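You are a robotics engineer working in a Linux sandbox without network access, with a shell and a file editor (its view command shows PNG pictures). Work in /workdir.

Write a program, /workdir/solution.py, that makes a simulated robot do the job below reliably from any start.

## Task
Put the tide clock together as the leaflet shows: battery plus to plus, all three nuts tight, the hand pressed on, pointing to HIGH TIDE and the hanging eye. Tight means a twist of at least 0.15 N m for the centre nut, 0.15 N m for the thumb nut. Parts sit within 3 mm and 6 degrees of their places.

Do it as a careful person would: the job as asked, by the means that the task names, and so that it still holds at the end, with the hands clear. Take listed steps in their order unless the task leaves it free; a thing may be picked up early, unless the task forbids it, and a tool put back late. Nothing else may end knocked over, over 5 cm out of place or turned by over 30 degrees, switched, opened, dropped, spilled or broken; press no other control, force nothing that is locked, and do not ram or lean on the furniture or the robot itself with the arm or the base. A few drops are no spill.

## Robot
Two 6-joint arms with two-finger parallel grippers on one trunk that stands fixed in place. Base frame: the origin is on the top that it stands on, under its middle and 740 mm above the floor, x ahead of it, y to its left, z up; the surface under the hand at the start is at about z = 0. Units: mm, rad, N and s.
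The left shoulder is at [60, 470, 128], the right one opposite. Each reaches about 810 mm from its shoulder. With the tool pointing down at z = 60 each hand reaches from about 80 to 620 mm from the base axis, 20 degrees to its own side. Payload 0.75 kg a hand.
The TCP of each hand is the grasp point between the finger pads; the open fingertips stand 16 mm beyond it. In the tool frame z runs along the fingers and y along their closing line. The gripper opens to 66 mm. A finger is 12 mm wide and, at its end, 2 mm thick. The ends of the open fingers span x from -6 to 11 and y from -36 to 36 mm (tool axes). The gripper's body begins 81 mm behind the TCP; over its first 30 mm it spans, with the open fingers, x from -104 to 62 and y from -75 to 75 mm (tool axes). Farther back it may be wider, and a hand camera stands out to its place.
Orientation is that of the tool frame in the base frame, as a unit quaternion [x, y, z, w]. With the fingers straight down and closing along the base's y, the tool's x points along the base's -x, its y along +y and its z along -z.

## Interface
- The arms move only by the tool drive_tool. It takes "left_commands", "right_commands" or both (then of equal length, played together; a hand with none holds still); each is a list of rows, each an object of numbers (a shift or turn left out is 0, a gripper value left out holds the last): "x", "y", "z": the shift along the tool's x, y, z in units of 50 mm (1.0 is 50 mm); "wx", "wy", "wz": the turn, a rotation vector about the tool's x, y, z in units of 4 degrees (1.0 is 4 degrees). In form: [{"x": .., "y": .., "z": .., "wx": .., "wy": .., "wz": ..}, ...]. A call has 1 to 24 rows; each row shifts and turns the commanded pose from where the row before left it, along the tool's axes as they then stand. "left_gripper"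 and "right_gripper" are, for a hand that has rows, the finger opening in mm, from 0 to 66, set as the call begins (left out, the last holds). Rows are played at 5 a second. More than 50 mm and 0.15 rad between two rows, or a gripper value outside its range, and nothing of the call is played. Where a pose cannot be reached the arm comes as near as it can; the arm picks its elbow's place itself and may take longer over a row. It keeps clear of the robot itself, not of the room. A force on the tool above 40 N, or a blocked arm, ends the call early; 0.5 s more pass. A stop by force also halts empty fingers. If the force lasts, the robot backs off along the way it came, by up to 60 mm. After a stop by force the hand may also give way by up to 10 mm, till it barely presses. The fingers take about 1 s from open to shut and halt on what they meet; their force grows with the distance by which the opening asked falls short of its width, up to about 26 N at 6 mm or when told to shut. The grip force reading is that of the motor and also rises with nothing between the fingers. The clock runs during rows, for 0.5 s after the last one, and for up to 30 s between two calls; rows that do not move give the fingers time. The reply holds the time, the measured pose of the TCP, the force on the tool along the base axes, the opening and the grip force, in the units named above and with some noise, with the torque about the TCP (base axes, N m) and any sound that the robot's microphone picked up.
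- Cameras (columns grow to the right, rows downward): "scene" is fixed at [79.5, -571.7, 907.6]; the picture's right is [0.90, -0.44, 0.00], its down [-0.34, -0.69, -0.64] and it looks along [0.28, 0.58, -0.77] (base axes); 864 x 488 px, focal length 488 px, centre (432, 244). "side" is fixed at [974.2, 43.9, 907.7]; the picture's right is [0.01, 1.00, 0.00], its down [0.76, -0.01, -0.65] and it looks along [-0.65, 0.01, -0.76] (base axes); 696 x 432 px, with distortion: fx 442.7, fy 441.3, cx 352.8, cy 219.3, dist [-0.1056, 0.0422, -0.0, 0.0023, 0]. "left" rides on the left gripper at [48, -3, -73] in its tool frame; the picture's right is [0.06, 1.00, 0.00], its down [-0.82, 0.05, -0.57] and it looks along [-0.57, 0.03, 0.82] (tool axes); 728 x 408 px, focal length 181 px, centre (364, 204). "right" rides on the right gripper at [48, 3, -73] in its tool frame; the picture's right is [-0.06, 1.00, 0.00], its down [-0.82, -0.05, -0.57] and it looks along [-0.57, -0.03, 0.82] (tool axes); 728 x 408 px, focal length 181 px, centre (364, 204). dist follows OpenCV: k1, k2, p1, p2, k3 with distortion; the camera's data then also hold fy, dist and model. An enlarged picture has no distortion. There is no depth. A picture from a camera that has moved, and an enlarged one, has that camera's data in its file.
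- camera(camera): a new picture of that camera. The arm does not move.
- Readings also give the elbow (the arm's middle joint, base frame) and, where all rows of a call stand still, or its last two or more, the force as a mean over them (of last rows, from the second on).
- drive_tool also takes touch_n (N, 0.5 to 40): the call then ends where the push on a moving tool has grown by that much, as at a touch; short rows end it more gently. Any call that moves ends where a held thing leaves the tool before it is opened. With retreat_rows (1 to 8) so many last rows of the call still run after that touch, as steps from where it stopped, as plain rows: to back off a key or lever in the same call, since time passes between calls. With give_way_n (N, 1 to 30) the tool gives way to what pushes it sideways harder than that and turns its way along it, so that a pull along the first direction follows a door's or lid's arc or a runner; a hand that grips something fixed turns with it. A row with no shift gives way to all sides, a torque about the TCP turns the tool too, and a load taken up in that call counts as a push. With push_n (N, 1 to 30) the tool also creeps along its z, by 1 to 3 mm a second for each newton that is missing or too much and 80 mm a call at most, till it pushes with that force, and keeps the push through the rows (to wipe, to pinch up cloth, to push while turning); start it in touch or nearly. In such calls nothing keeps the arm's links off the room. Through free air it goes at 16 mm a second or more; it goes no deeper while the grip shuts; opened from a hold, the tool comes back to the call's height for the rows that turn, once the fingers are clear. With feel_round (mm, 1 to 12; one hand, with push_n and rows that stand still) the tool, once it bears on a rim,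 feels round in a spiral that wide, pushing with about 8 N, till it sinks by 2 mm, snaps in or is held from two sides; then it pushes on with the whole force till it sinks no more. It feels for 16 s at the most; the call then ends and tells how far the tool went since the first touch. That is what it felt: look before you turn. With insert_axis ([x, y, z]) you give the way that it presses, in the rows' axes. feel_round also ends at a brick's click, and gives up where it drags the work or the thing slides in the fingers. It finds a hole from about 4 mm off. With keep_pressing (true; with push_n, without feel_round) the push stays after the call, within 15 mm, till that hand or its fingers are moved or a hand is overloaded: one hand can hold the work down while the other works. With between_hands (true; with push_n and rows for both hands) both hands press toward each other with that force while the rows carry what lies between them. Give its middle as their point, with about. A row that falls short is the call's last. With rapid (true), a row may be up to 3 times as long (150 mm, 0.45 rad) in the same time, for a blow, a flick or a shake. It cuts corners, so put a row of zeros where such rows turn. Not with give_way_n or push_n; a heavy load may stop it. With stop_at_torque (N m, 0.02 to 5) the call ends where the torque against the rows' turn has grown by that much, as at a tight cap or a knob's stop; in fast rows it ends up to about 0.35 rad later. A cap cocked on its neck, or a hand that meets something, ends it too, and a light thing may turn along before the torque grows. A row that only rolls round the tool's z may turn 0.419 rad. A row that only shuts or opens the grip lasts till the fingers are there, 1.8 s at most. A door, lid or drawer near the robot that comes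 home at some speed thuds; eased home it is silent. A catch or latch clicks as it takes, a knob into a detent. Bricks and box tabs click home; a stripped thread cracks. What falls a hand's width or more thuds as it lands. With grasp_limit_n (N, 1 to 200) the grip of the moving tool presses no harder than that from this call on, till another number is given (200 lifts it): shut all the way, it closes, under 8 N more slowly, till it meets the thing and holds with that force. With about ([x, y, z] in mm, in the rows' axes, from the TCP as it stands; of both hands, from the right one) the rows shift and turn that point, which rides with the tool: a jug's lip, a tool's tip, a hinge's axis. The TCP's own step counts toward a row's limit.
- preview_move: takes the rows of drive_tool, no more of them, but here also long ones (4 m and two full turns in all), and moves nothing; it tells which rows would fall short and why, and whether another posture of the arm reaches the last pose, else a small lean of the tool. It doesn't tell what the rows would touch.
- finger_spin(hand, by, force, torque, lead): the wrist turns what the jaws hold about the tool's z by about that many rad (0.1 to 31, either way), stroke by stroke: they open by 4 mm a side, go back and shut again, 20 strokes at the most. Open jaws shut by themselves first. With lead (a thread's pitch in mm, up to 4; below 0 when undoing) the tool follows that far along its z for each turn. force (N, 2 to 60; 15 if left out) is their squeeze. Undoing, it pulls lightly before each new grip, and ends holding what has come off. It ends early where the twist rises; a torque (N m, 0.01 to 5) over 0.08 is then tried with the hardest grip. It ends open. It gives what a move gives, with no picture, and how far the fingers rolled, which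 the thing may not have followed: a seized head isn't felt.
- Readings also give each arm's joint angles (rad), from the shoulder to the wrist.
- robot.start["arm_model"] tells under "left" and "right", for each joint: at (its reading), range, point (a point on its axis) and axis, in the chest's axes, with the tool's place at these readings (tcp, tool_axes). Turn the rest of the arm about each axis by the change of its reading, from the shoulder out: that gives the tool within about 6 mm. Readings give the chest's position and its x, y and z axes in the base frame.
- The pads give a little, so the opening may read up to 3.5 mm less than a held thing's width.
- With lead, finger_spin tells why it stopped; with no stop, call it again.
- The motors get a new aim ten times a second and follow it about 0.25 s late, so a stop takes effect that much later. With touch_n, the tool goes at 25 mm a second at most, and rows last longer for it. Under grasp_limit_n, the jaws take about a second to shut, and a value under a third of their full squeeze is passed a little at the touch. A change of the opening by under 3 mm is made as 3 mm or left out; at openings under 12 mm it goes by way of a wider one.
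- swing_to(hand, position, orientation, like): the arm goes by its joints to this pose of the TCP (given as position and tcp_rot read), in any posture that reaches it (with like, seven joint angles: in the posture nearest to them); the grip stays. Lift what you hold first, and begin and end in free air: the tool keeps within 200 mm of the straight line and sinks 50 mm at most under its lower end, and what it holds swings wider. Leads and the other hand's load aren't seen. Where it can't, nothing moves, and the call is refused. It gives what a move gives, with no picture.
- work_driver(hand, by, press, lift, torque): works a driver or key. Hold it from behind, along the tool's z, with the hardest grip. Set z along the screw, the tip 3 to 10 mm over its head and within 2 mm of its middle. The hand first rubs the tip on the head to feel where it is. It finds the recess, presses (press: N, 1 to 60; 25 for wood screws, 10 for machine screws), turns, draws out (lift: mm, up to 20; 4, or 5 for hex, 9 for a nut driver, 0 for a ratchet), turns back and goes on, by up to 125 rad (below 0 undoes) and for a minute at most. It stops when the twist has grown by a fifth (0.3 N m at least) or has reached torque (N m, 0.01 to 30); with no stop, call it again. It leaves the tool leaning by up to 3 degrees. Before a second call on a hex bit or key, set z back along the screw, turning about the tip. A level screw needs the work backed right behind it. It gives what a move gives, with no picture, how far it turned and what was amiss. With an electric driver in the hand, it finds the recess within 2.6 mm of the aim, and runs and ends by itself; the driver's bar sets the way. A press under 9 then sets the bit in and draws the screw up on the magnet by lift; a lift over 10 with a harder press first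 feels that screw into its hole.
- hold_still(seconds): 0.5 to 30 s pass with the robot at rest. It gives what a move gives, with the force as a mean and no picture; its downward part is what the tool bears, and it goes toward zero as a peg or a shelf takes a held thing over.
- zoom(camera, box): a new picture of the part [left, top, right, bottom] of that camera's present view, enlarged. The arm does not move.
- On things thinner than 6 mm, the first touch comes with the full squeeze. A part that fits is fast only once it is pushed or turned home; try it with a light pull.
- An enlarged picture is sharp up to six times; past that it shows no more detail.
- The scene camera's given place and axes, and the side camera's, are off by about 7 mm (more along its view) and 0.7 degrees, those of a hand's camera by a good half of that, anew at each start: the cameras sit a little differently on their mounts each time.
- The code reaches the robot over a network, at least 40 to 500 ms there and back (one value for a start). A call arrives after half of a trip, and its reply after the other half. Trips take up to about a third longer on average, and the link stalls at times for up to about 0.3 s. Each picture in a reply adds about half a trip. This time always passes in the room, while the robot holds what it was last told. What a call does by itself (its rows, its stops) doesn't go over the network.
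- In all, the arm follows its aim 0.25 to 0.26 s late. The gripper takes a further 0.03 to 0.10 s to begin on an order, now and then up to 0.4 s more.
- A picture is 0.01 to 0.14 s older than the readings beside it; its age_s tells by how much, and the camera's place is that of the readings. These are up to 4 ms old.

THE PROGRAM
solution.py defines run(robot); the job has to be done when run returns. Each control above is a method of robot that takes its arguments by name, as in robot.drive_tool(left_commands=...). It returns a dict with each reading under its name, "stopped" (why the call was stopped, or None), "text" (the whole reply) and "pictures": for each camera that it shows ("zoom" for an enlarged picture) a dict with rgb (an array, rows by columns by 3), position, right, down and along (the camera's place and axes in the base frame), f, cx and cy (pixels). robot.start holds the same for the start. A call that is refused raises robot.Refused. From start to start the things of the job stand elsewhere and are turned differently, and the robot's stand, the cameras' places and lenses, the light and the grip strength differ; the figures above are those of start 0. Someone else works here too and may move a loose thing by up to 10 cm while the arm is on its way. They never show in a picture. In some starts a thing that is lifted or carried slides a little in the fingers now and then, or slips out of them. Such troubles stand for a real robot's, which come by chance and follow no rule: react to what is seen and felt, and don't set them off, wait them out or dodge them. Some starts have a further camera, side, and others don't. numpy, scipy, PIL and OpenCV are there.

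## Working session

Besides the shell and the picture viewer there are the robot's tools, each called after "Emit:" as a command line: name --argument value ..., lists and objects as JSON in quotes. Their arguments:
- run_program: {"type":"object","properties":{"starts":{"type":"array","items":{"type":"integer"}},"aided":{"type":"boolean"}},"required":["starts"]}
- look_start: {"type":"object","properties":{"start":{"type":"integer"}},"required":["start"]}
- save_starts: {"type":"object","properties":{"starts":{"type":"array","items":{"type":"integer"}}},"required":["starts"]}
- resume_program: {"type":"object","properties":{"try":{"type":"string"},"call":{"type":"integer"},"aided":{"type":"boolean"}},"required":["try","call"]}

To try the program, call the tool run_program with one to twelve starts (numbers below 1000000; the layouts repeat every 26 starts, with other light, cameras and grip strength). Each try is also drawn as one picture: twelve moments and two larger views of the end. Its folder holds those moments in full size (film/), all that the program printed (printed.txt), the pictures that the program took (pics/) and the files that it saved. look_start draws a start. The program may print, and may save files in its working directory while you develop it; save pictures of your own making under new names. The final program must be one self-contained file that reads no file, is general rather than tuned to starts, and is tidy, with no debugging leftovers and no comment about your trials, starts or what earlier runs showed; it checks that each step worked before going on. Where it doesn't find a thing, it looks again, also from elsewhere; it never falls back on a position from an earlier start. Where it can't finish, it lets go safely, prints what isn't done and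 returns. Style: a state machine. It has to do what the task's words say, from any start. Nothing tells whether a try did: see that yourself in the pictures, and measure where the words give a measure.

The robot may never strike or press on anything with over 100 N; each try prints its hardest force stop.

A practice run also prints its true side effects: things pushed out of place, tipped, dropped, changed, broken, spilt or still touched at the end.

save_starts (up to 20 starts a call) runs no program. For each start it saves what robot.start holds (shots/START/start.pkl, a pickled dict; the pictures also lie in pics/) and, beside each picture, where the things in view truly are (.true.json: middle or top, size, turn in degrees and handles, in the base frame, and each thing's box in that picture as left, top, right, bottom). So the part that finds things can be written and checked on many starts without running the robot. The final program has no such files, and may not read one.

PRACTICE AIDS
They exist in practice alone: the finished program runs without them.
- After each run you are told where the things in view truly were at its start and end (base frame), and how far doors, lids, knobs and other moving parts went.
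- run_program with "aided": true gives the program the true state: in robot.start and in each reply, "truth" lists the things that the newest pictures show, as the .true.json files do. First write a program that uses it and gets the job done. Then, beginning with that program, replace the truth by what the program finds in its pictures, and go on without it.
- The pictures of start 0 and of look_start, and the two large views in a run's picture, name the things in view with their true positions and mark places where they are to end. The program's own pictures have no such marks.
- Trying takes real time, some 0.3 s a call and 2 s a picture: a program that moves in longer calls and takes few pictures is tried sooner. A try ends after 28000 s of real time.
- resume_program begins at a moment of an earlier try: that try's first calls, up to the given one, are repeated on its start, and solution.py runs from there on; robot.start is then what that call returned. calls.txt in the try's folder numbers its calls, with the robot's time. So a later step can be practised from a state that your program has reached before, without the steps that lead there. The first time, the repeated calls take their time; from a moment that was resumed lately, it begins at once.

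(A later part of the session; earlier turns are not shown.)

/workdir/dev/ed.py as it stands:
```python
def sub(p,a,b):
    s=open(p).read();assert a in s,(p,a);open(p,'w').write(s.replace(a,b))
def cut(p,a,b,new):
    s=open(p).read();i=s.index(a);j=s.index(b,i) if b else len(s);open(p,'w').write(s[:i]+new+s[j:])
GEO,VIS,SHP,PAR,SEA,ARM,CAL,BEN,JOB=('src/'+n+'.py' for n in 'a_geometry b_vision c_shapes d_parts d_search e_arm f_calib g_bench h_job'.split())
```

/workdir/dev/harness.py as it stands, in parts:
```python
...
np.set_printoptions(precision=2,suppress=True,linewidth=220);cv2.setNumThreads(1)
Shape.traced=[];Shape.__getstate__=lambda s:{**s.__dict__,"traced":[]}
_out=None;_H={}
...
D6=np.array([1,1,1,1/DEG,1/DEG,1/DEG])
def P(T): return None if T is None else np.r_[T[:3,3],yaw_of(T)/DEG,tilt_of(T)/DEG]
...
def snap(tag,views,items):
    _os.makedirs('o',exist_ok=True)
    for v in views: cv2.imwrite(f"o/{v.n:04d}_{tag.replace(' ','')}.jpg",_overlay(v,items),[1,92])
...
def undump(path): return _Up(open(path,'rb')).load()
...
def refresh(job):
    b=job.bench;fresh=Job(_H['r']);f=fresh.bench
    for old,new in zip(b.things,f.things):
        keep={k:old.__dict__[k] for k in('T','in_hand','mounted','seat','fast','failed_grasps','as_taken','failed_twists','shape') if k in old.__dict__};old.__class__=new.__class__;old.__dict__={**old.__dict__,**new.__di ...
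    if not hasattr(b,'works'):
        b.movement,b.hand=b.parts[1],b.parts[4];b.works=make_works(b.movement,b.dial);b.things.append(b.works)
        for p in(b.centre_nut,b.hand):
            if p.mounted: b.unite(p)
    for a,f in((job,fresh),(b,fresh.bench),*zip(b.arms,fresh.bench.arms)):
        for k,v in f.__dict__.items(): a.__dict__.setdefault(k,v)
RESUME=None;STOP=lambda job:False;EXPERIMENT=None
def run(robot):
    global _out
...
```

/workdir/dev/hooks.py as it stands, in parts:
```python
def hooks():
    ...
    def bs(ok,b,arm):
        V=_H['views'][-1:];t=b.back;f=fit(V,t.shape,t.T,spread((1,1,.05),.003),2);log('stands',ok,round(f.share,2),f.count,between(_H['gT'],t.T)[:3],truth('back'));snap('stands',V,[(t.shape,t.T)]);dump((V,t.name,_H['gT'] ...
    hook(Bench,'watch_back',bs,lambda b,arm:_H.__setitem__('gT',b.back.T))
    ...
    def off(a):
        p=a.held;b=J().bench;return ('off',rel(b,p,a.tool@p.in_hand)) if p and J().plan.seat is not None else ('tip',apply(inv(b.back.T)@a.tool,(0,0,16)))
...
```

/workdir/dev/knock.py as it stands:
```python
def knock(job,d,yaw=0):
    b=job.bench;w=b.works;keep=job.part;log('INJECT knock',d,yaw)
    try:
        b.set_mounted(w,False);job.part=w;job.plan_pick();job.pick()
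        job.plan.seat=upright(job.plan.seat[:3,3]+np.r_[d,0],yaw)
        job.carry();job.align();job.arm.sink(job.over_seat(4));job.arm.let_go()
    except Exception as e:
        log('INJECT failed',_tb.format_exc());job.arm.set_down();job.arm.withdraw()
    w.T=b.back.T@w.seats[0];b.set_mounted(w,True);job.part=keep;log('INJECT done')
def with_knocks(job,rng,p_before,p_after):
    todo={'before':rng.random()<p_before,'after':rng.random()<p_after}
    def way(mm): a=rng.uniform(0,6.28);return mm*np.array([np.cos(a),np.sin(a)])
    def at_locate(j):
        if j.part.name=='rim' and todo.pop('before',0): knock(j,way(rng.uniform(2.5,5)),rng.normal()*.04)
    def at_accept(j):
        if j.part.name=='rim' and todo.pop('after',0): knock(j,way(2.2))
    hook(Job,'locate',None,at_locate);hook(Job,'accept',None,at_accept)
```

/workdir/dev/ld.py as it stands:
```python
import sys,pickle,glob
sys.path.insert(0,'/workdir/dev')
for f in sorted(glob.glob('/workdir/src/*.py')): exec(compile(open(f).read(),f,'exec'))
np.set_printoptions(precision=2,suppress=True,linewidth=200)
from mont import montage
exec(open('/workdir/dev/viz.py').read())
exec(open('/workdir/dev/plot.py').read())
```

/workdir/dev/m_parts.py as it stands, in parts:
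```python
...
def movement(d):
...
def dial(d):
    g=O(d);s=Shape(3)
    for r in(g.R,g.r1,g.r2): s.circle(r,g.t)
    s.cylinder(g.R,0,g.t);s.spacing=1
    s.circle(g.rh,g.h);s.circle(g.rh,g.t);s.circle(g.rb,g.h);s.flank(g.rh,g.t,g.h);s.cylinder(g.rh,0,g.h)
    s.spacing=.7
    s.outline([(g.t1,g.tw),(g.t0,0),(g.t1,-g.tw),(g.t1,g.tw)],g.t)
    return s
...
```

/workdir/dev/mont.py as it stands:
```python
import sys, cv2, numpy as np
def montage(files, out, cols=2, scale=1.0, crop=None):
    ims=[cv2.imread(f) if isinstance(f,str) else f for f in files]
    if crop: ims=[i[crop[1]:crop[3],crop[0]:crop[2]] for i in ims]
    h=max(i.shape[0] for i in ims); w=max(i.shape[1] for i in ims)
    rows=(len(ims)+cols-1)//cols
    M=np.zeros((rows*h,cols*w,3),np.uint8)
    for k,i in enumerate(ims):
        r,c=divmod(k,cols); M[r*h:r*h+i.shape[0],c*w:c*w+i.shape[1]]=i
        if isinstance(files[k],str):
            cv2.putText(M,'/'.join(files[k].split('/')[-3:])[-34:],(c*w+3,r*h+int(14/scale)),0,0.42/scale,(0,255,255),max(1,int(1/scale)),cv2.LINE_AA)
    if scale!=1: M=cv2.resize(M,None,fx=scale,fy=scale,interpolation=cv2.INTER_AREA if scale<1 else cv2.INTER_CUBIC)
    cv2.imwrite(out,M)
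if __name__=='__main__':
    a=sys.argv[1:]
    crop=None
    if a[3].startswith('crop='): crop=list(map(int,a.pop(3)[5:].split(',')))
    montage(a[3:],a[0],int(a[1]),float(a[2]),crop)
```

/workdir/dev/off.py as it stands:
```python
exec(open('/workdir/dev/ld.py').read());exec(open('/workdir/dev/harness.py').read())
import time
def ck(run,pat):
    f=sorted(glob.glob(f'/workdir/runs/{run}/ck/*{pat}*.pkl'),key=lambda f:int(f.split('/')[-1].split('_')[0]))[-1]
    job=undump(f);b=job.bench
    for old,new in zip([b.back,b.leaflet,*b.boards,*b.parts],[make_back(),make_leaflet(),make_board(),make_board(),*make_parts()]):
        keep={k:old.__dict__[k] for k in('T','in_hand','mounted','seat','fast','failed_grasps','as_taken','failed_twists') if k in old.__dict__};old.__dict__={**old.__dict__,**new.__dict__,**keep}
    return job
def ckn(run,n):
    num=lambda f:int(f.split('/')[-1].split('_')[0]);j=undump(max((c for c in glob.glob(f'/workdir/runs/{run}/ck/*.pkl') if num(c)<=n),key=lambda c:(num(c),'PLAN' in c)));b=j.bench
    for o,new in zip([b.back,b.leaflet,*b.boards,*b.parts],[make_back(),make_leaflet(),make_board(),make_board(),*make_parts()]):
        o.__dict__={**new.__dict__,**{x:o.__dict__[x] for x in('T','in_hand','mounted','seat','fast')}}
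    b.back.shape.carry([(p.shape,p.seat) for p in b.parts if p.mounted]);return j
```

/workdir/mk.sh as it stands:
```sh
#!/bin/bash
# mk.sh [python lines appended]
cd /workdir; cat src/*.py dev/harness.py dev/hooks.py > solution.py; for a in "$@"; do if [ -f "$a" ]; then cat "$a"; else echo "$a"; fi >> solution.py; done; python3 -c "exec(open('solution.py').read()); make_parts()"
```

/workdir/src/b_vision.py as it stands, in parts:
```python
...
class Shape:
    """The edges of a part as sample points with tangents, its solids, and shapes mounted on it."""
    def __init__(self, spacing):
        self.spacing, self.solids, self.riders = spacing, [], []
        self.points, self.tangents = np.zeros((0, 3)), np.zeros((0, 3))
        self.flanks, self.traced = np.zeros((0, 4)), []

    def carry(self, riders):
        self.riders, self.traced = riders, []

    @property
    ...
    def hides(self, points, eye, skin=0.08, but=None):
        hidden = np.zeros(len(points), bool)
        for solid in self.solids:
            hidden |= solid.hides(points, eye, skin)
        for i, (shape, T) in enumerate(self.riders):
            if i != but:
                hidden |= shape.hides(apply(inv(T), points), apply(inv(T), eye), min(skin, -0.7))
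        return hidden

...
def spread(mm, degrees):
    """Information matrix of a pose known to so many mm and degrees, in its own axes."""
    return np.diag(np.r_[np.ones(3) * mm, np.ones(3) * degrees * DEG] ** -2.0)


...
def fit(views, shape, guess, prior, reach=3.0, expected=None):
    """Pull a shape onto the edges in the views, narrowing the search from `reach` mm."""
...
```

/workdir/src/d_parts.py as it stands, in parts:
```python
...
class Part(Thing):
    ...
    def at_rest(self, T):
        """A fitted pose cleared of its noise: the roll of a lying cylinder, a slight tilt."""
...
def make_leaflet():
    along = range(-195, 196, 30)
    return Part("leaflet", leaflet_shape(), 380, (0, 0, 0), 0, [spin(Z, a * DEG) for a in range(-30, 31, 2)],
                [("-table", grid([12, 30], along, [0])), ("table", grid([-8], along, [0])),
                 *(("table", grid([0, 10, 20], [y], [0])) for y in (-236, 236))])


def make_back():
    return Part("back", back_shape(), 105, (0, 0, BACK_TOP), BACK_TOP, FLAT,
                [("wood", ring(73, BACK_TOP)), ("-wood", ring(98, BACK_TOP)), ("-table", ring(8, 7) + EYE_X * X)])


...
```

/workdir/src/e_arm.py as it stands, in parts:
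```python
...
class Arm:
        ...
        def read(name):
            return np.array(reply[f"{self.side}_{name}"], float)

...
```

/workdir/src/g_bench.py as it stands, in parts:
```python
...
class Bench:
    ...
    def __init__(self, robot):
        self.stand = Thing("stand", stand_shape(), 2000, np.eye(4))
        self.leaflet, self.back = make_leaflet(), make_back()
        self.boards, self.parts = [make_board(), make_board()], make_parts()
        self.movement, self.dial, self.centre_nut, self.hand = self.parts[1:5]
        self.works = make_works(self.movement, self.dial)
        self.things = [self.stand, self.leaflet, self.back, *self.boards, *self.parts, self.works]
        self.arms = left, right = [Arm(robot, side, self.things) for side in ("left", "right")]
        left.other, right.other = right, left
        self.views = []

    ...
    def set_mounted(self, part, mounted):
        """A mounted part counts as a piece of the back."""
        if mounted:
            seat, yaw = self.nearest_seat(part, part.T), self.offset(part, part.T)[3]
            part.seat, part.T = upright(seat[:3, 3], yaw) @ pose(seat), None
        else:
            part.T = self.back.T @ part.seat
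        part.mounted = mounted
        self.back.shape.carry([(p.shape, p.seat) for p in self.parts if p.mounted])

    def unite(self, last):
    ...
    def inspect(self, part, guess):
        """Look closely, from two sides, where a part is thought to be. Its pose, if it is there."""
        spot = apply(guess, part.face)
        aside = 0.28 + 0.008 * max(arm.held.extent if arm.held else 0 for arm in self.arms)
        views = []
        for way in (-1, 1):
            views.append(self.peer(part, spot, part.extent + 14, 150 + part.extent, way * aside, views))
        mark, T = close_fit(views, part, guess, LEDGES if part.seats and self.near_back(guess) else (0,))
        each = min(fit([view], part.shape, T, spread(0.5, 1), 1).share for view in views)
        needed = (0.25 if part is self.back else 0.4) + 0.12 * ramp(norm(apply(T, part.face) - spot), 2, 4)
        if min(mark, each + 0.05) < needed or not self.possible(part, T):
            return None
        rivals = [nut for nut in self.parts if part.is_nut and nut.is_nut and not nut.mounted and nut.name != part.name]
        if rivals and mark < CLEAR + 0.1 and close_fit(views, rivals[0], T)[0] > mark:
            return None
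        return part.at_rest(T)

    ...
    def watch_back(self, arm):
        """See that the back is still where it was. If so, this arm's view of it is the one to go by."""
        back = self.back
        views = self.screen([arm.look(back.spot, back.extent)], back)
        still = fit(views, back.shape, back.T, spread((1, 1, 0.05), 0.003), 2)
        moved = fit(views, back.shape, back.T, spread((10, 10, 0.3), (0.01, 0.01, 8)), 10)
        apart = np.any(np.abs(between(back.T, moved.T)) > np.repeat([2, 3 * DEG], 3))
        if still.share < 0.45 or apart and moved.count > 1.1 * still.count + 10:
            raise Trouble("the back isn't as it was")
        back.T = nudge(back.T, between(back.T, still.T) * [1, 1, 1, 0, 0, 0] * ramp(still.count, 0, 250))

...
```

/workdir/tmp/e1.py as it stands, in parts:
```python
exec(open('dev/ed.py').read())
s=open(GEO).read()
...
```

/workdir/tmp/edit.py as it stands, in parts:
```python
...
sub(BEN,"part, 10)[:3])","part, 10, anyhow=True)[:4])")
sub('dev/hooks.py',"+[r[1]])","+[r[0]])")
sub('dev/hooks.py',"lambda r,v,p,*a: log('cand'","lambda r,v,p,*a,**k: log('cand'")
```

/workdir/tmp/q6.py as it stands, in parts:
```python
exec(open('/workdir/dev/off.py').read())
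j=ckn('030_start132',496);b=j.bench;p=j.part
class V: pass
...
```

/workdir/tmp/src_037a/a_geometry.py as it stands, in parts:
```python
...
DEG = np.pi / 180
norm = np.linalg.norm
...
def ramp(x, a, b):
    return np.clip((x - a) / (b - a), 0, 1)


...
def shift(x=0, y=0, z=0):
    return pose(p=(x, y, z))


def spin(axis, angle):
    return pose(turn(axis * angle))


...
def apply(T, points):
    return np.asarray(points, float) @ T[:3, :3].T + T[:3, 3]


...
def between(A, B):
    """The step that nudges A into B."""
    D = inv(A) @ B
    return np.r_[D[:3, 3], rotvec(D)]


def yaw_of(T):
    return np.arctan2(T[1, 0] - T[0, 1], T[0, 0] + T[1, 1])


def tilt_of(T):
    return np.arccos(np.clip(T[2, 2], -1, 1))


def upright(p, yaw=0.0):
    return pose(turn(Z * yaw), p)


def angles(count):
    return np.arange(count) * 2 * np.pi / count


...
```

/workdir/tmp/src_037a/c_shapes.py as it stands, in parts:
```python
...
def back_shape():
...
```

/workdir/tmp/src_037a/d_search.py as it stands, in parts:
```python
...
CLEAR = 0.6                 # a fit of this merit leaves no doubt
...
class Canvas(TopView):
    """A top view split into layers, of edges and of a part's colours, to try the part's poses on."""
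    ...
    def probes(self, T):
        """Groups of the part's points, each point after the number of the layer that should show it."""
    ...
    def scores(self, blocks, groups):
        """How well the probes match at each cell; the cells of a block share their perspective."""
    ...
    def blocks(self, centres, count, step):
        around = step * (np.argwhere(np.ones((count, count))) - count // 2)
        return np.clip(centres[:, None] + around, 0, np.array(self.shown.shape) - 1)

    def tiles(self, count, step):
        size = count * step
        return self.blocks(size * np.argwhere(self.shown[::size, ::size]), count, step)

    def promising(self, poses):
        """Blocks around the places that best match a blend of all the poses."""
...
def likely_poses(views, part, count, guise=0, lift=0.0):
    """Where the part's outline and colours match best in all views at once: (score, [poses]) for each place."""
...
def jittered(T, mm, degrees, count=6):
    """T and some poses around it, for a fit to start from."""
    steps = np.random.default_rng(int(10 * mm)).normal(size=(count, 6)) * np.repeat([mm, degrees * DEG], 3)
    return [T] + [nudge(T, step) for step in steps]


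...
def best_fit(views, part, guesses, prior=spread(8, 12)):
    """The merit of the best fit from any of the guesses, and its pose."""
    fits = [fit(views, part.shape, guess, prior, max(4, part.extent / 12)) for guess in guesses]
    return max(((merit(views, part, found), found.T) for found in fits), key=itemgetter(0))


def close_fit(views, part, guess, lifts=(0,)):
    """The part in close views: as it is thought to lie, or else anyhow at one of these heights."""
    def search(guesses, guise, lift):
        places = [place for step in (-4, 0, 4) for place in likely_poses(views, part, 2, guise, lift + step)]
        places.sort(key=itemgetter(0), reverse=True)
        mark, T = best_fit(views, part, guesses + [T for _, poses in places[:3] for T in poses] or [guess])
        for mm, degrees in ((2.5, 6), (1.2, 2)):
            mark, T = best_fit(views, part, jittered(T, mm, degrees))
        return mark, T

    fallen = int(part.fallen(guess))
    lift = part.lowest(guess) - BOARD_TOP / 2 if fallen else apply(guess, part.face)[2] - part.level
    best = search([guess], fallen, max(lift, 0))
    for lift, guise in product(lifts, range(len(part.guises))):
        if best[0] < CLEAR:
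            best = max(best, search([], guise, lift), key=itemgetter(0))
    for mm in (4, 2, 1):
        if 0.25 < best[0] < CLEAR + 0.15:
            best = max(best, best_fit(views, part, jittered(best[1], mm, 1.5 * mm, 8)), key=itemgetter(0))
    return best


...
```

```bash
cd /workdir; cat > tmp/e.py <<'E'
exec(open('dev/ed.py').read())
sub(VIS,"self.spacing, self.solids, self.riders = spacing, [], []","self.spacing, self.solids, self.riders, self.loose = spacing, [], [], ()")
sub(VIS,'''    def carry(self, riders):
        self.riders, self.traced = riders, []
''','''    def carry(self, riders, loose=()):
        """Riders that are loose may have shifted: they hide edges, but their own don't count."""
        self.riders, self.loose, self.traced = riders, loose, []
''')
sub(VIS,'''        for i, (shape, T) in enumerate(self.riders):
            edges, along''','''        for i, (shape, T) in enumerate(self.riders):
            if shape in self.loose:
                continue
            edges, along''')
sub(BEN,'''        self.leaflet, self.back = make_leaflet(), make_back()
''','''        self.leaflet, self.back, self.clock_shape = make_leaflet(), make_back(), back_shape()
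''')
sub(BEN,'''        self.back.shape.carry([(p.shape, p.seat) for p in self.parts if p.mounted])
''','''        self.clock_shape.carry([(p.shape, p.seat) for p in self.parts if p.mounted])
        self.back.shape.carry(self.clock_shape.riders, loose=(self.movement.shape, self.dial.shape))
''')
sub(BEN,"still = fit(views, back.shape,","still = fit(views, self.clock_shape,")
sub(BEN,"moved = fit(views, back.shape,","moved = fit(views, self.clock_shape,")
sub(SEA,'''    for mm in (4, 2, 1):
''','''    if 0.25 < best[0] < CLEAR + 0.1 and not part.is_nut:
        middle = apply(best[1], part.face)
        turns = [upright(middle, a) @ shift(*-middle) @ best[1] for a in angles(36)]
        best = max(best, best_fit(views, part, turns), key=itemgetter(0))
    for mm in (4, 2, 1):
''')
sub('dev/harness.py',"Shape.traced=[];","Shape.traced=[];Shape.loose=();")
sub('dev/harness.py',"b.things.append(b.works)\n","b.things.append(b.works);b.clock_shape=back_shape()\n")
sub('dev/harness.py',"a.__dict__.setdefault(k,v)\n","a.__dict__.setdefault(k,v)\n    if b.parts[0].mounted: b.set_mounted(b.parts[0],False);b.set_mounted(b.parts[0],True)\n")
sub('dev/hooks.py',"f=fit(V,t.shape,t.T,spread((1,1,.05),.003),2)","f=fit(V,b.clock_shape,t.T,spread((1,1,.05),.003),2)")
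sub('dev/hooks.py',"snap('stands',V,[(t.shape,t.T)])","snap('stands',V,[(b.clock_shape,t.T)])")
E
python3 tmp/e.py
cat > dev/t_back.py <<'E'
# replay back inspections with hide-only loose riders
exec(open('/workdir/dev/off.py').read())
import re
k,N=int(sys.argv[1]),int(sys.argv[2]);num=lambda f:int(f.split('/')[-1].split('_')[0]);todo=[]
for run in sorted(r for p in sys.argv[3:] for r in glob.glob(f'/workdir/runs/{p}*')):
    files=glob.glob(run+'/d/*_insp.pkl')
    for l in open(run+'/out.txt'):
        m=re.match(r'\[(\d+) \d+\] inspect back (None|\[.*?\]) marks (\[.*?\]) (\[\[.*?\]\]|\[\])',l)
        if m: todo.append((run,int(m[1]),min(files,key=lambda f:abs(num(f)+2-int(m[1]))),m[3],m[4]))
np.random.default_rng(0).shuffle(todo);c=0
for run,n,f,old,tr in todo[k::2]:
    V,name,g,T=undump(f);j=undump(max((c for c in glob.glob(run+'/ck/*_LOCATE_BACK*.pkl') if num(c)<n),key=num));b=j.bench
    if not b.parts[1].mounted and '038' not in run or name!='back': continue
    b.back.shape.carry(b.back.shape.riders,[p.shape for p in b.things[6:10]])
    t=time.time();m,U=close_fit(V,b.back,g);tl=tilt_of(U)/DEG;U=b.back.at_rest(U)
    print(run[14:],n,j.part.name,'held' if any(a.held for a in b.arms) else '',round(m,2),'was',old,'%.1fs'%(time.time()-t),'tilt %.1f'%tl,None if T is None else (between(T,U)*D6)[[0,1,2,5]],*((P(U),tr) if '038' in run or T is None else ()),flush=True)
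    c+=1
    if c>=N: break
E
(python3 dev/t_back.py 0 10 038 > tmp/a.txt 2>&1 &  python3 dev/t_back.py 1 10 038 > tmp/b.txt 2>&1; wait); cat tmp/a.txt tmp/b.txt | sort -k2,2n; (timeout 400 python3 dev/t_back.py 0 60 030 > tmp/a.txt 2>&1 &  timeout 400 python3 dev/t_back.py 1 60 030 > tmp/b.txt 2>&1; wait); cat tmp/a.txt tmp/b.txt | sort -k3,3 -k1,1 | sed 's/030_start//; s/  */ /g'
```

```text
038_start136 460 rim held 0.84 was [0.47] 4.6s tilt 0.1 [-6.79  2.19 -1.16  2.27] [291.59 105.44  -0.02  -1.11   0.  ] [[303, 103, 35, -91]]
038_start136 474 rim  0.84 was [0.51] 4.4s tilt 0.1 [ 0.04 -0.17 -1.06  0.01] [291.78 105.61   0.51  -1.12   0.  ] [[303, 103, 35, -91]]
038_start136 499 rim held 0.85 was [0.49] 5.1s tilt 0.0 [  7.27  -4.67  -1.18 153.61] [291.65 105.49   0.27  -1.08   0.  ] [[303, 103, 35, -91]]
038_start136 511 rim held 0.81 was [0.47] 5.0s tilt 0.1 [  8.51  -1.54  -1.13 176.18] [291.8  105.61   0.25  -1.04   0.  ] [[303, 103, 35, -91]]
038_start136 536 movement  0.87 was [0.5] 16.8s tilt 0.0 [   0.01   -0.     -0.08 -179.98] [291.76 105.62   0.57  -1.07   0.  ] [[303, 103, 35, -91]]
038_start136 571 movement held 0.48 was [0.48] 19.2s tilt 0.4 [0. 0. 0. 0.] [300.59  96.46   0.22  88.78   0.  ] [[302, 103, 35, -91]]
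038_start136 578 movement held 0.83 was [0.83] 11.1s tilt 0.1 [0. 0. 0. 0.] [291.59 105.61   0.32  -1.07   0.  ] [[302, 103, 35, -91]]
038_start136 625 movement  0.86 was [0.86] 6.1s tilt 0.1 [0. 0. 0. 0.] [291.64 105.39   0.45  -1.09   0.  ] [[302, 103, 35, -91]]
038_start136 682 rim  0.8 was [0.77] 4.8s tilt 0.0 [ 0.32  0.67  0.22 -0.55] [291.96 104.35   0.01  -1.59   0.  ] [[303, 102, 35, -92]]
130 260 centre nut 0.83 was [0.79] 4.1s tilt 0.2 [ 0.05 0.1 -0.07 -0.12]
130 329 centre nut 0.82 was [0.79] 5.1s tilt 0.2 [ 0. 0. -0.03 -0.01]
130 363 centre nut 0.84 was [0.82] 5.7s tilt 0.2 [-0.01 -0. -0. -0. ]
131 335 centre nut 0.81 was [0.78] 5.6s tilt 0.0 [-0.01 -0. -0.02 -0. ]
131 398 centre nut 0.81 was [0.77] 6.2s tilt 0.1 [-0.01 -0. -0.01 -0. ]
131 433 centre nut 0.81 was [0.78] 5.7s tilt 0.0 [-0.01 -0. -0.01 0. ]
132 342 centre nut 0.82 was [0.8] 5.8s tilt 0.1 [-0.01 -0.01 0.03 0.02]
132 381 centre nut 0.83 was [0.8] 5.8s tilt 0.1 [-0. 0. -0.02 -0. ]
132 413 centre nut 0.81 was [0.78] 5.1s tilt 0.1 [ 0. 0. -0.01 -0. ]
133 352 centre nut 0.8 was [0.79] 5.8s tilt 0.0 [ 0.02 -0.01 -0.03 -0.03]
133 455 centre nut 0.81 was [0.77] 6.0s tilt 0.1 [ 0. -0. -0.01 -0. ]
134 401 centre nut 0.82 was [0.8] 5.4s tilt 0.2 [-0. 0. -0.02 -0. ]
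135 284 centre nut 0.82 was [0.8] 5.6s tilt 0.1 [-0.01 0. -0.01 -0.01]
135 347 centre nut 0.83 was [0.8] 5.0s tilt 0.1 [-0. -0. -0. 0.]
136 253 centre nut 0.87 was [0.83] 5.1s tilt 0.1 [-0. 0.01 -0.03 -0.01]
136 294 centre nut 0.76 was [0.73] 5.8s tilt 0.1 [-0.01 0. -0.01 -0.01]
136 325 centre nut 0.84 was [0.82] 5.9s tilt 0.0 [ 0. 0. -0. 0.01]
137 341 centre nut 0.82 was [0.8] 5.9s tilt 0.1 [ 0. 0. -0.02 -0. ]
137 371 centre nut 0.84 was [0.81] 5.9s tilt 0.1 [ 0. -0. -0.01 0. ]
138 215 centre nut 0.84 was [0.75] 5.4s tilt 0.1 [-0.02 0.53 -0.16 -0.42]
138 292 centre nut 0.82 was [0.8] 5.4s tilt 0.1 [-0.01 0. -0.02 -0.01]
138 338 centre nut 0.81 was [0.79] 5.3s tilt 0.1 [-0.01 0.01 -0.03 -0.01]
138 375 centre nut 0.82 was [0.79] 5.5s tilt 0.1 [-0.01 -0. -0.01 -0. ]
139 304 centre nut 0.88 was [0.85] 5.6s tilt 0.1 [-0. -0. 0. 0.]
139 346 centre nut 0.86 was [0.83] 5.8s tilt 0.1 [-0. -0. -0. 0.]
140 256 centre nut 0.77 was [0.74] 3.7s tilt 0.3 [ 0.25 0.5 -0.31 -0.24]
140 346 centre nut 0.77 was [0.75] 4.9s tilt 0.1 [ 0. -0. -0.03 -0.04]
140 387 centre nut 0.8 was [0.76] 5.5s tilt 0.0 [-0.01 -0. -0.01 -0. ]
140 422 centre nut 0.77 was [0.74] 6.1s tilt 0.2 [-0. 0. -0. 0.01]
141 294 centre nut 0.86 was [0.77] 4.2s tilt 0.2 [ 0.53 0.48 0.17 -0.45]
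141 404 centre nut 0.87 was [0.83] 5.9s tilt 0.2 [-0. -0. -0.01 -0. ]
130 205 dial 0.84 was [0.76] 5.1s tilt 0.2 [ 0. 0.02 -0.02 -0.04]
131 201 dial 0.46 was [0.41] 18.9s tilt 0.1 [-0. -0.02 0.01 0.01]
131 219 dial 0.83 was [0.77] 6.2s tilt 0.1 [ 0. 0. 0.03 -0.01]
131 355 dial 0.79 was [0.74] 5.1s tilt 0.2 [ 0. -0.09 -0.19 0.05]
132 206 dial 0.78 was [0.73] 4.6s tilt 0.1 [-0.02 -0.03 -0.05 0.01]
132 226 dial 0.76 was [0.73] 5.2s tilt 0.2 [-0.04 -0.02 -0.03 -0.01]
132 260 dial 0.81 was [0.75] 5.3s tilt 0.1 [-0.02 -0.02 0.01 0.01]
133 248 dial 0.83 was [0.76] 5.7s tilt 0.0 [ 0. -0.01 -0.02 0.02]
134 221 dial 0.77 was [0.71] 6.3s tilt 0.3 [ 0.02 -0.05 -0.02 0.05]
134 260 dial 0.82 was [0.75] 5.8s tilt 0.1 [-0.01 0. 0.01 -0.01]
134 419 dial 0.82 was [0.81] 5.6s tilt 0.1 [-0.01 0.01 -0.02 -0.01]
135 192 dial 0.83 was [0.77] 5.1s tilt 0.1 [-0. 0.01 -0. -0.01]
135 302 dial 0.84 was [0.8] 5.2s tilt 0.1 [-0. 0. -0.01 -0. ]
136 178 dial 0.5 was [0.43] 17.7s tilt 0.2 [ 0.02 0.03 0.03 -0.01]
137 217 dial 0.85 was [0.78] 5.1s tilt 0.1 [ 0. 0.01 -0.01 -0.01]
138 185 dial 0.82 was [0.76] 5.5s tilt 0.1 [ 0.02 -0. 0.03 0. ]
140 189 dial 0.71 was [0.69] 9.0s tilt 0.4 [ 0.05 -0.03 0.17 -0.03]
140 228 dial 0.78 was [0.7] 5.0s tilt 0.1 [ 0.02 0. 0.02 -0.02]
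141 265 dial 0.85 was [0.79] 5.6s tilt 0.1 [ 0. 0.01 -0.01 -0.01]
130 430 hand 0.83 was [0.81] 5.8s tilt 0.2 [ 0.2 -0.04 0.12 0.06]
131 464 hand 0.83 was [0.79] 3.8s tilt 0.1 [ 0. 0.14 -0.1 -0.1 ]
131 520 hand 0.84 was [0.72] 4.7s tilt 0.1 [ 0.16 0.47 -0.31 -0.44]
132 452 hand 0.83 was [0.81] 4.1s tilt 0.0 [-0.05 0.19 -0.16 -0.2 ]
135 436 hand 0.85 was [0.87] 4.7s tilt 0.0 [ 0.09 0.14 -0.02 -0.07]
136 353 hand 0.84 was [0.82] 3.7s tilt 0.1 [ 0.05 0.12 -0.07 -0.04]
137 402 hand 0.86 was [0.86] 4.2s tilt 0.1 [ 0.06 -0.06 0.07 0.05]
137 443 hand 0.82 was [0.88] 3.8s tilt 0.1 [ 0.01 0.2 -0.19 -0.13]
138 417 hand 0.81 was [0.7] 5.3s tilt 0.1 [ 0. 0.17 -0.11 -0.23]
139 374 hand 0.88 was [0.84] 3.8s tilt 0.1 [-0.05 -0.23 0.15 0.12]
139 409 hand 0.85 was [0.87] 4.5s tilt 0.1 [-0.04 -0.14 0.16 0.07]
140 463 hand 0.79 was [0.8] 4.1s tilt 0.1 [-0.07 -0.34 0.11 0.2 ]
141 435 hand 0.84 was [0.83] 3.8s tilt 0.1 [-0.05 0.07 0.03 -0.01]
130 470 rim 0.81 was [0.79] 5.1s tilt 0.1 [ 0.24 -0.03 0.4 -0.19]
131 567 rim 0.81 was [0.67] 5.2s tilt 0.1 [ 0.18 1.29 0.46 -1.29]
132 492 rim 0.8 was [0.79] 5.4s tilt 0.0 [-0.06 0.24 -0.03 -0.1 ]
134 571 rim 0.8 was [0.78] 4.9s tilt 0.2 [ 0.18 0.29 -0.41 -0.25]
134 613 rim 0.83 was [0.75] 5.0s tilt 0.2 [ 0.31 0.64 0.18 -0.67]
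135 478 rim 0.76 was [0.82] 4.7s tilt 0.2 [-0.09 0.28 0.46 -0. ]
136 450 rim 0.81 was [0.79] 4.2s tilt 0.1 [ 0.07 0.23 -0.21 -0.2 ]
138 462 rim 0.78 was [0.72] 4.5s tilt 0.1 [-0.27 0.8 0.69 -0.46]
140 506 rim 0.77 was [0.74] 5.4s tilt 0.0 [-0.04 -0.54 0.64 0.27]
130 519 thumb nut 0.83 was [0.67] 5.1s tilt 0.5 [ 0.37 0.01 0.26 -0.02]
130 613 thumb nut 0.78 was [0.66] 6.6s tilt 0.4 [ 0.6 -0.03 0.25 0.61]
130 695 thumb nut 0.8 was [0.67] 6.0s tilt 0.6 [ 0.45 0.14 0.43 -0.07]
131 675 thumb nut 0.78 was [0.66] 5.5s tilt 0.3 [ 0.11 0.2 -0.35 -0.18]
131 710 thumb nut 0.78 was [0.67] 5.7s tilt 0.2 [ 0.08 0.17 -0.33 -0.17]
131 875 thumb nut 0.79 was [0.62] 6.4s tilt 0.1 [ 0.02 0.13 -0.08 -0.16]
132 510 thumb nut 0.82 was [0.72] 5.5s tilt 0.4 [ 0.22 0.27 -0.39 -0.07]
132 524 thumb nut 0.82 was [0.75] 5.7s tilt 0.4 [ 0.12 0.24 -0.12 -0.03]
132 675 thumb nut 0.82 was [0.77] 6.1s tilt 0.3 [ 0.14 0.2 -0.1 0.06]
132 729 thumb nut 0.79 was [0.78] 7.5s tilt 0.2 [ 0.2 0.29 -0.05 0.07]
132 899 thumb nut 0.8 was [0.76] 6.6s tilt 0.3 [ 0.12 0.4 0.11 -0.24]
133 701 thumb nut 0.76 was [0.66] 6.6s tilt 0.7 [-0.25 0.8 0.05 -0.62]
133 735 thumb nut 0.79 was [0.64] 6.4s tilt 0.6 [-0.35 0.9 0.33 -0.52]
133 763 thumb nut 0.82 was [0.72] 7.0s tilt 0.4 [-0.09 0.14 -0.03 -0.05]
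133 834 thumb nut 0.8 was [0.69] 6.7s tilt 0.4 [-0.04 0.46 0.25 -0.08]
133 981 thumb nut 0.8 was [0.72] 5.9s tilt 0.6 [-0. 0.3 -0.08 -0.09]
134 736 thumb nut 0.81 was [0.75] 5.7s tilt 0.4 [ 0.03 0.38 0.22 -0.47]
134 790 thumb nut 0.83 was [0.75] 6.1s tilt 0.5 [ 0.1 0.3 0.06 -0.34]
134 926 thumb nut 0.84 was [0.76] 6.8s tilt 0.3 [-0.18 0.36 0.66 -0.26]
134 955 thumb nut 0.79 was [0.76] 6.0s tilt 0.3 [-0.14 0.28 0.42 -0.23]
135 590 thumb nut 0.81 was [0.75] 5.1s tilt 0.3 [0.27 0.11 0.07 0.15]
135 620 thumb nut 0.82 was [0.74] 5.2s tilt 0.4 [0.37 0.22 0.12 0.19]
136 555 thumb nut 0.75 was [0.74] 7.2s tilt 0.3 [ 0.18 0.31 0.47 -0.11]
136 588 thumb nut 0.82 was [0.71] 5.3s tilt 0.6 [ 0.15 0.25 0.61 -0.17]
136 645 thumb nut 0.77 was [0.71] 6.7s tilt 0.6 [ 0.27 -0.14 0. 0.2 ]
136 730 thumb nut 0.8 was [0.71] 6.4s tilt 0.7 [ 0.33 -0.03 -0.04 -0.17]
136 770 thumb nut 0.78 was [0.74] 6.6s tilt 0.5 [0.16 0.52 0.35 0.31]
137 641 thumb nut 0.78 was [0.8] 5.3s tilt 0.3 [0.19 0.24 0.17 0.11]
137 693 thumb nut 0.82 was [0.82] 7.0s tilt 0.5 [ 0.22 0.23 -0.01 0.06]
137 784 thumb nut 0.79 was [0.82] 6.8s tilt 0.5 [ 0.3 0.26 -0.04 -0.41]
138 580 thumb nut 0.78 was [0.77] 6.7s tilt 0.4 [-0.1 0.19 -0.02 -0.08]
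138 629 thumb nut 0.79 was [0.74] 6.0s tilt 0.7 [-0.08 0.27 0.08 -0.17]
138 752 thumb nut 0.82 was [0.76] 6.2s tilt 0.7 [-0.14 0.4 0.14 -0.11]
138 784 thumb nut 0.82 was [0.76] 6.1s tilt 0.7 [-0.19 0.46 0.24 0.12]
139 555 thumb nut 0.84 was [0.8] 5.6s tilt 0.4 [-0.08 -0.15 0.06 -0.06]
139 589 thumb nut 0.86 was [0.79] 5.5s tilt 0.5 [-0.08 -0.21 0.21 -0. ]
139 710 thumb nut 0.85 was [0.83] 7.2s tilt 0.3 [-0.06 -0.22 0.03 -0.01]
139 737 thumb nut 0.85 was [0.83] 6.8s tilt 0.3 [-0.05 -0.22 0.05 -0.01]
140 630 thumb nut 0.74 was [0.7] 8.9s tilt 0.4 [-0.08 -0.05 0.12 -0.08]
140 659 thumb nut 0.75 was [0.71] 8.3s tilt 0.3 [-0.1 -0.16 0.13 -0.19]
140 689 thumb nut 0.75 was [0.73] 5.4s tilt 0.4 [-0.09 -0.16 -0.01 0.05]
140 717 thumb nut 0.74 was [0.67] 8.7s tilt 0.4 [-0.1 -0.06 0.25 -0.16]
140 745 thumb nut 0.73 was [0.72] 8.6s tilt 0.4 [-0.12 -0.15 0.03 -0.18]
140 770 thumb nut 0.71 was [0.68] 7.4s tilt 0.4 [-0.12 -0.12 0.17 -0.21]
140 797 thumb nut 0.71 was [0.71] 7.8s tilt 0.5 [-0.15 -0.19 -0. -0.25]
141 568 thumb nut 0.81 was [0.75] 5.9s tilt 0.6 [-0.03 0.2 0.07 0.18]
141 769 thumb nut 0.81 was [0.74] 5.7s tilt 0.8 [-0.05 0.18 0.07 0.09]
141 893 thumb nut 0.82 was [0.77] 5.8s tilt 0.5 [-0.11 0.2 0.15 0.21]
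```

```bash
cd /workdir; cat > dev/t_flip.py <<'E'
exec(open('/workdir/dev/off.py').read())
import re
k=int(sys.argv[1]);num=lambda f:int(f.split('/')[-1].split('_')[0])
for run in sorted(r for p in sys.argv[2:] for r in glob.glob(f'/workdir/runs/{p}*'))[k::2]:
    files=glob.glob(run+'/d/*_insp.pkl');out=[]
    for l in open(run+'/out.txt'):
        m=re.match(r'\[(\d+) \d+\] inspect back (\[.*?\])',l)
        if not m: continue
        n=int(m[1]);V,name,g,T=undump(min(files,key=lambda f:abs(num(f)+2-n)));c=max((c for c in glob.glob(run+'/ck/*_LOCATE_BACK*.pkl') if num(c)<n),key=num)
        if not re.search('hand|rim|thumb',c) or name!='back': continue
        j=undump(c);b=j.bench
        b.back.shape.carry(b.back.shape.riders,[p.shape for p in b.things[6:10]])
        a,f=(best_fit(V,b.back,jittered(U,1,1,2))[0] for U in (T,T@spin(Z,np.pi)))
        out.append(f"{j.part.name[0]}{100*a:.0f}/{100*f:.0f}")
    print(run[14:],*out,flush=True)
E
(timeout 500 python3 dev/t_flip.py 0 030 > tmp/a.txt 2>&1 &  timeout 500 python3 dev/t_flip.py 1 030 > tmp/b.txt 2>&1; wait); cat tmp/a.txt tmp/b.txt; python3 dev/mont.py tmp/m.png 2 0.8 runs/038_start136/o/05{69,71}_inspback.jpg runs/030_start131/o/0{199,201}_inspback.jpg; ls runs/038_start136/o | grep -E '^05[5-7]'
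```

```text
030_start130 h83/43 h84/43 r81/38 t82/41 t78/46 t79/48 t79/34 t76/41
030_start132 h83/51 r80/45 t82/53 t83/53 t81/54 t82/54 t79/40 t77/50 t79/48
030_start134 h83/43 r80/38 r83/40 t82/43 t83/42 t85/39 t79/39
030_start136 h84/44 h86/50 r81/43 t75/49 t82/44 t77/32 t80/46 t78/45
030_start138 h81/50 r78/40 t78/45 t79/48 t82/43 t82/45
030_start140 h79/44 r77/37 t74/42 t73/40 t75/44 t73/41 t73/41 t70/38 t70/39 t66/35
030_start131 h83/46 h84/48 r81/41 t78/44 t77/43 t76/44 t79/41 t79/40
030_start133 h81/41 r81/40 t75/40 t78/41 t82/31 t80/30 t80/36
030_start135 h85/49 r77/37 t81/52 t81/51 t82/50 t82/47
030_start137 h85/45 h82/44 r81/40 t75/45 t78/45 t82/35 t78/40 t81/42
030_start139 h87/45 h85/42 r83/40 t84/44 t86/43 t85/39 t85/40
030_start141 h84/46 h85/47 r85/45 t81/45 t83/45 t81/49 t82/43 t80/41
0551_loadmovement.jpg
0552_stands.jpg
0557_loadmovement.jpg
0558_stands.jpg
0569_inspback.jpg
0571_inspback.jpg
0576_inspback.jpg
0578_inspback.jpg
```

View /workdir/tmp/m.png

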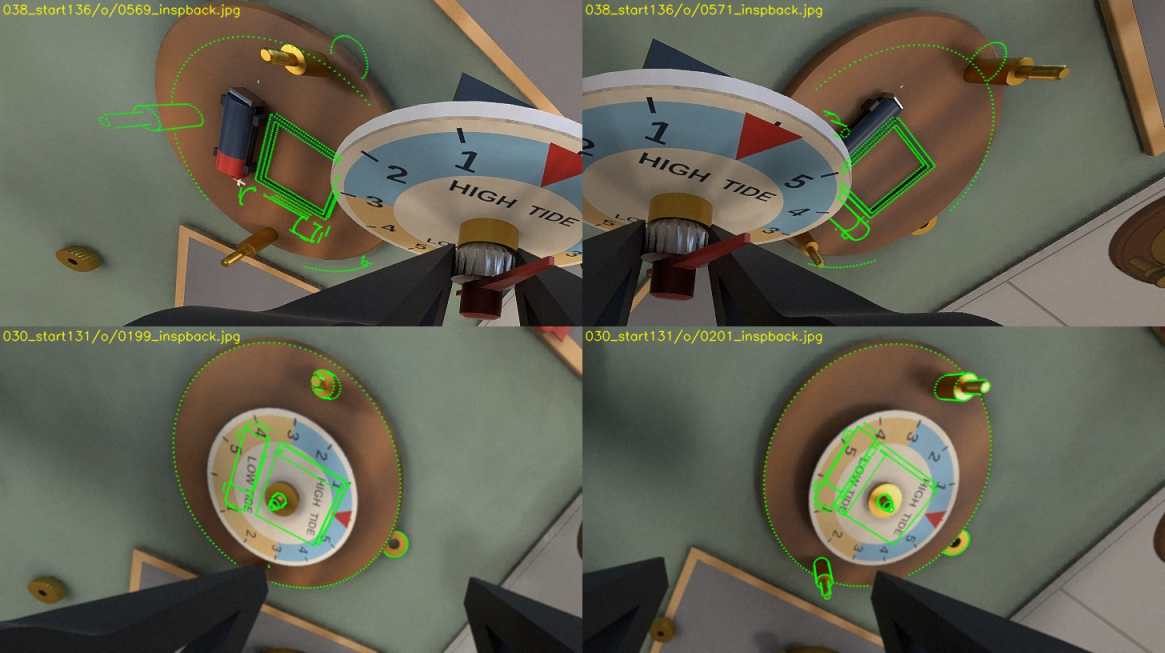

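```bash
cd /workdir; cat > tmp/t.py <<'E'
exec(open('/workdir/dev/off.py').read())
for n,c in((569,566),(534,532)):
    V,name,g,T=undump(f'/workdir/runs/038_start136/d/{n}_insp.pkl');b=undump(sorted(glob.glob(f'/workdir/runs/038_start136/ck/5*_LOCATE_BACK*.pkl'),key=lambda f:abs(int(f.split('/')[-1][:3])-c))[0]).bench;p=b.back
    print(P(g),[Canvas(V[0],p,18,1.75).shown.sum()])
    for step in(-4,0,4):
        print(step,[(round(float(s),3),ps[0][:2,3].round().tolist(),[round(yaw_of(T)/DEG) for T in ps]) for s,ps in likely_poses(V,p,3,0,step)])
    print(best_fit(V,p,[upright((291.6,105.6,0),0)])[0])
    for v in V:
        c=Canvas(v,p,18,1.75);i=np.round((np.array([291.6,105.6])-c.bounds[0])/1.75).astype(int)
        print([c.scores(c.blocks(i[None],3,1),[gr]).max().round(2) for gr in c.probes(p.guises[0][0])],norm(c.promising(p.guises[0])[:,40]-i,axis=1).min())
E
python3 tmp/t.py
```

```text
[291.71 105.33   0.64 178.91   0.  ] [np.int64(10209)]
-4 [(0.059, [306.0, 109.0], [170, 180, 80, 90, 100]), (0.054, [292.0, 95.0], [80, 100, 90, 70, -60]), (0.038, [292.0, 113.0], [-70, -60, 10, -50, -80])]
0 [(0.066, [305.0, 109.0], [170, 180, 80, 100, 90]), (0.057, [301.0, 93.0], [100, 80, 90, 120, 70]), (0.041, [286.0, 97.0], [80, 90, 100, -60, 70])]
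4 [(0.047, [300.0, 93.0], [100, 170, 80, 90, 70]), (0.046, [305.0, 109.0], [170, 180, -70, -80, 70]), (0.028, [288.0, 100.0], [80, -60, 70, 90, 10])]
0.7087172538392051
[np.float32(0.76), np.float32(0.81), np.float32(0.68), np.float32(0.35)] 1.4142135623730951
[np.float32(0.74), np.float32(0.77), np.float32(0.63), np.float32(0.35)] 1.0
[ 300.17  104.45    2.41 -177.54    6.92] [np.int64(22562)]
-4 [(0.007, [254.0, 46.0], [110, -10, 100, -110, 0]), (0.007, [351.0, 170.0], [-170, 80, 50, 60, 180]), (0.006, [239.0, 14.0], [100, -20, 10, 110, 90])]
0 [(0.007, [305.0, 161.0], [-160, -150, -40, -140, -170]), (0.007, [258.0, 47.0], [110, -110, -10, 100, -80]), (0.006, [357.0, 113.0], [140, 130, 120, 150, -100])]
4 [(0.007, [359.0, 115.0], [140, 130, 150, 120, -100]), (0.006, [306.0, 164.0], [-150, -160, -40, -170, -140]), (0.006, [238.0, 20.0], [100, -20, 10, 90, 110])]
0.8691460055096418
[np.float32(0.4), np.float32(1.01), np.float32(0.91), np.float32(1.1)] 27.294688127912362
[np.float32(0.44), np.float32(0.94), np.float32(0.96), np.float32(0.91)] 25.942243542145693
```

```bash
cd /workdir; cat > tmp/e.py <<'E'
exec(open('dev/ed.py').read())
sub(SEA,'''        size = count * step
        return self.blocks(size * np.argwhere(self.shown[::size, ::size]), count, step)
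''','''        """Blocks that cover all that is shown, and any gaps in it that are smaller than the part."""
        size, cover = count * step, cv2.morphologyEx(np.uint8(self.shown), cv2.MORPH_CLOSE, np.ones((self.pad,) * 2))
        return self.blocks(size * np.argwhere(cover[::size, ::size]), count, step)
''')
sub(BEN,"needed = (0.25 if part is self.back else 0.4) + 0.12 * ramp(norm(apply(T, part.face) - spot), 2, 4)",
"needed = np.interp(norm(apply(T, part.face) - spot), (2, 4), (0.25, 0.55) if part is self.back else (0.4, 0.52))")
E
python3 tmp/e.py; python3 tmp/t.py | tail -7; ./mk.sh dev/knock.py "EXPERIMENT=lambda job:with_knocks(job,np.random.default_rng(int(abs(_H['r'].start['left_position'][0])*10)),.3,.15)" "STOP=lambda job:_H['r'].t>3000 or job.visits[State.RECOVER,job.part]>9"
```

```text
[ 300.17  104.45    2.41 -177.54    6.92] [np.int64(22562)]
-4 [(0.099, [293.0, 105.0], [0, -130, 170, -140, 180]), (0.04, [303.0, 95.0], [140, 180, 160, 110, 170]), (0.033, [307.0, 109.0], [170, 180, -160, -170, 160])]
0 [(0.112, [294.0, 105.0], [0, -10, -130, -40, -140]), (0.035, [307.0, 98.0], [160, 180, 100, 140, 150]), (0.03, [307.0, 112.0], [180, -160, 170, -130, -150])]
4 [(0.106, [292.0, 106.0], [0, -10, -130, -40, -50]), (0.038, [305.0, 99.0], [160, 180, 140, 120, 170]), (0.03, [305.0, 113.0], [180, -160, -140, -150, -120])]
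0.8691460055096418
[np.float32(0.4), np.float32(1.01), np.float32(0.91), np.float32(1.1)] 1.0
[np.float32(0.44), np.float32(0.94), np.float32(0.96), np.float32(0.91)] 2.23606797749979
```

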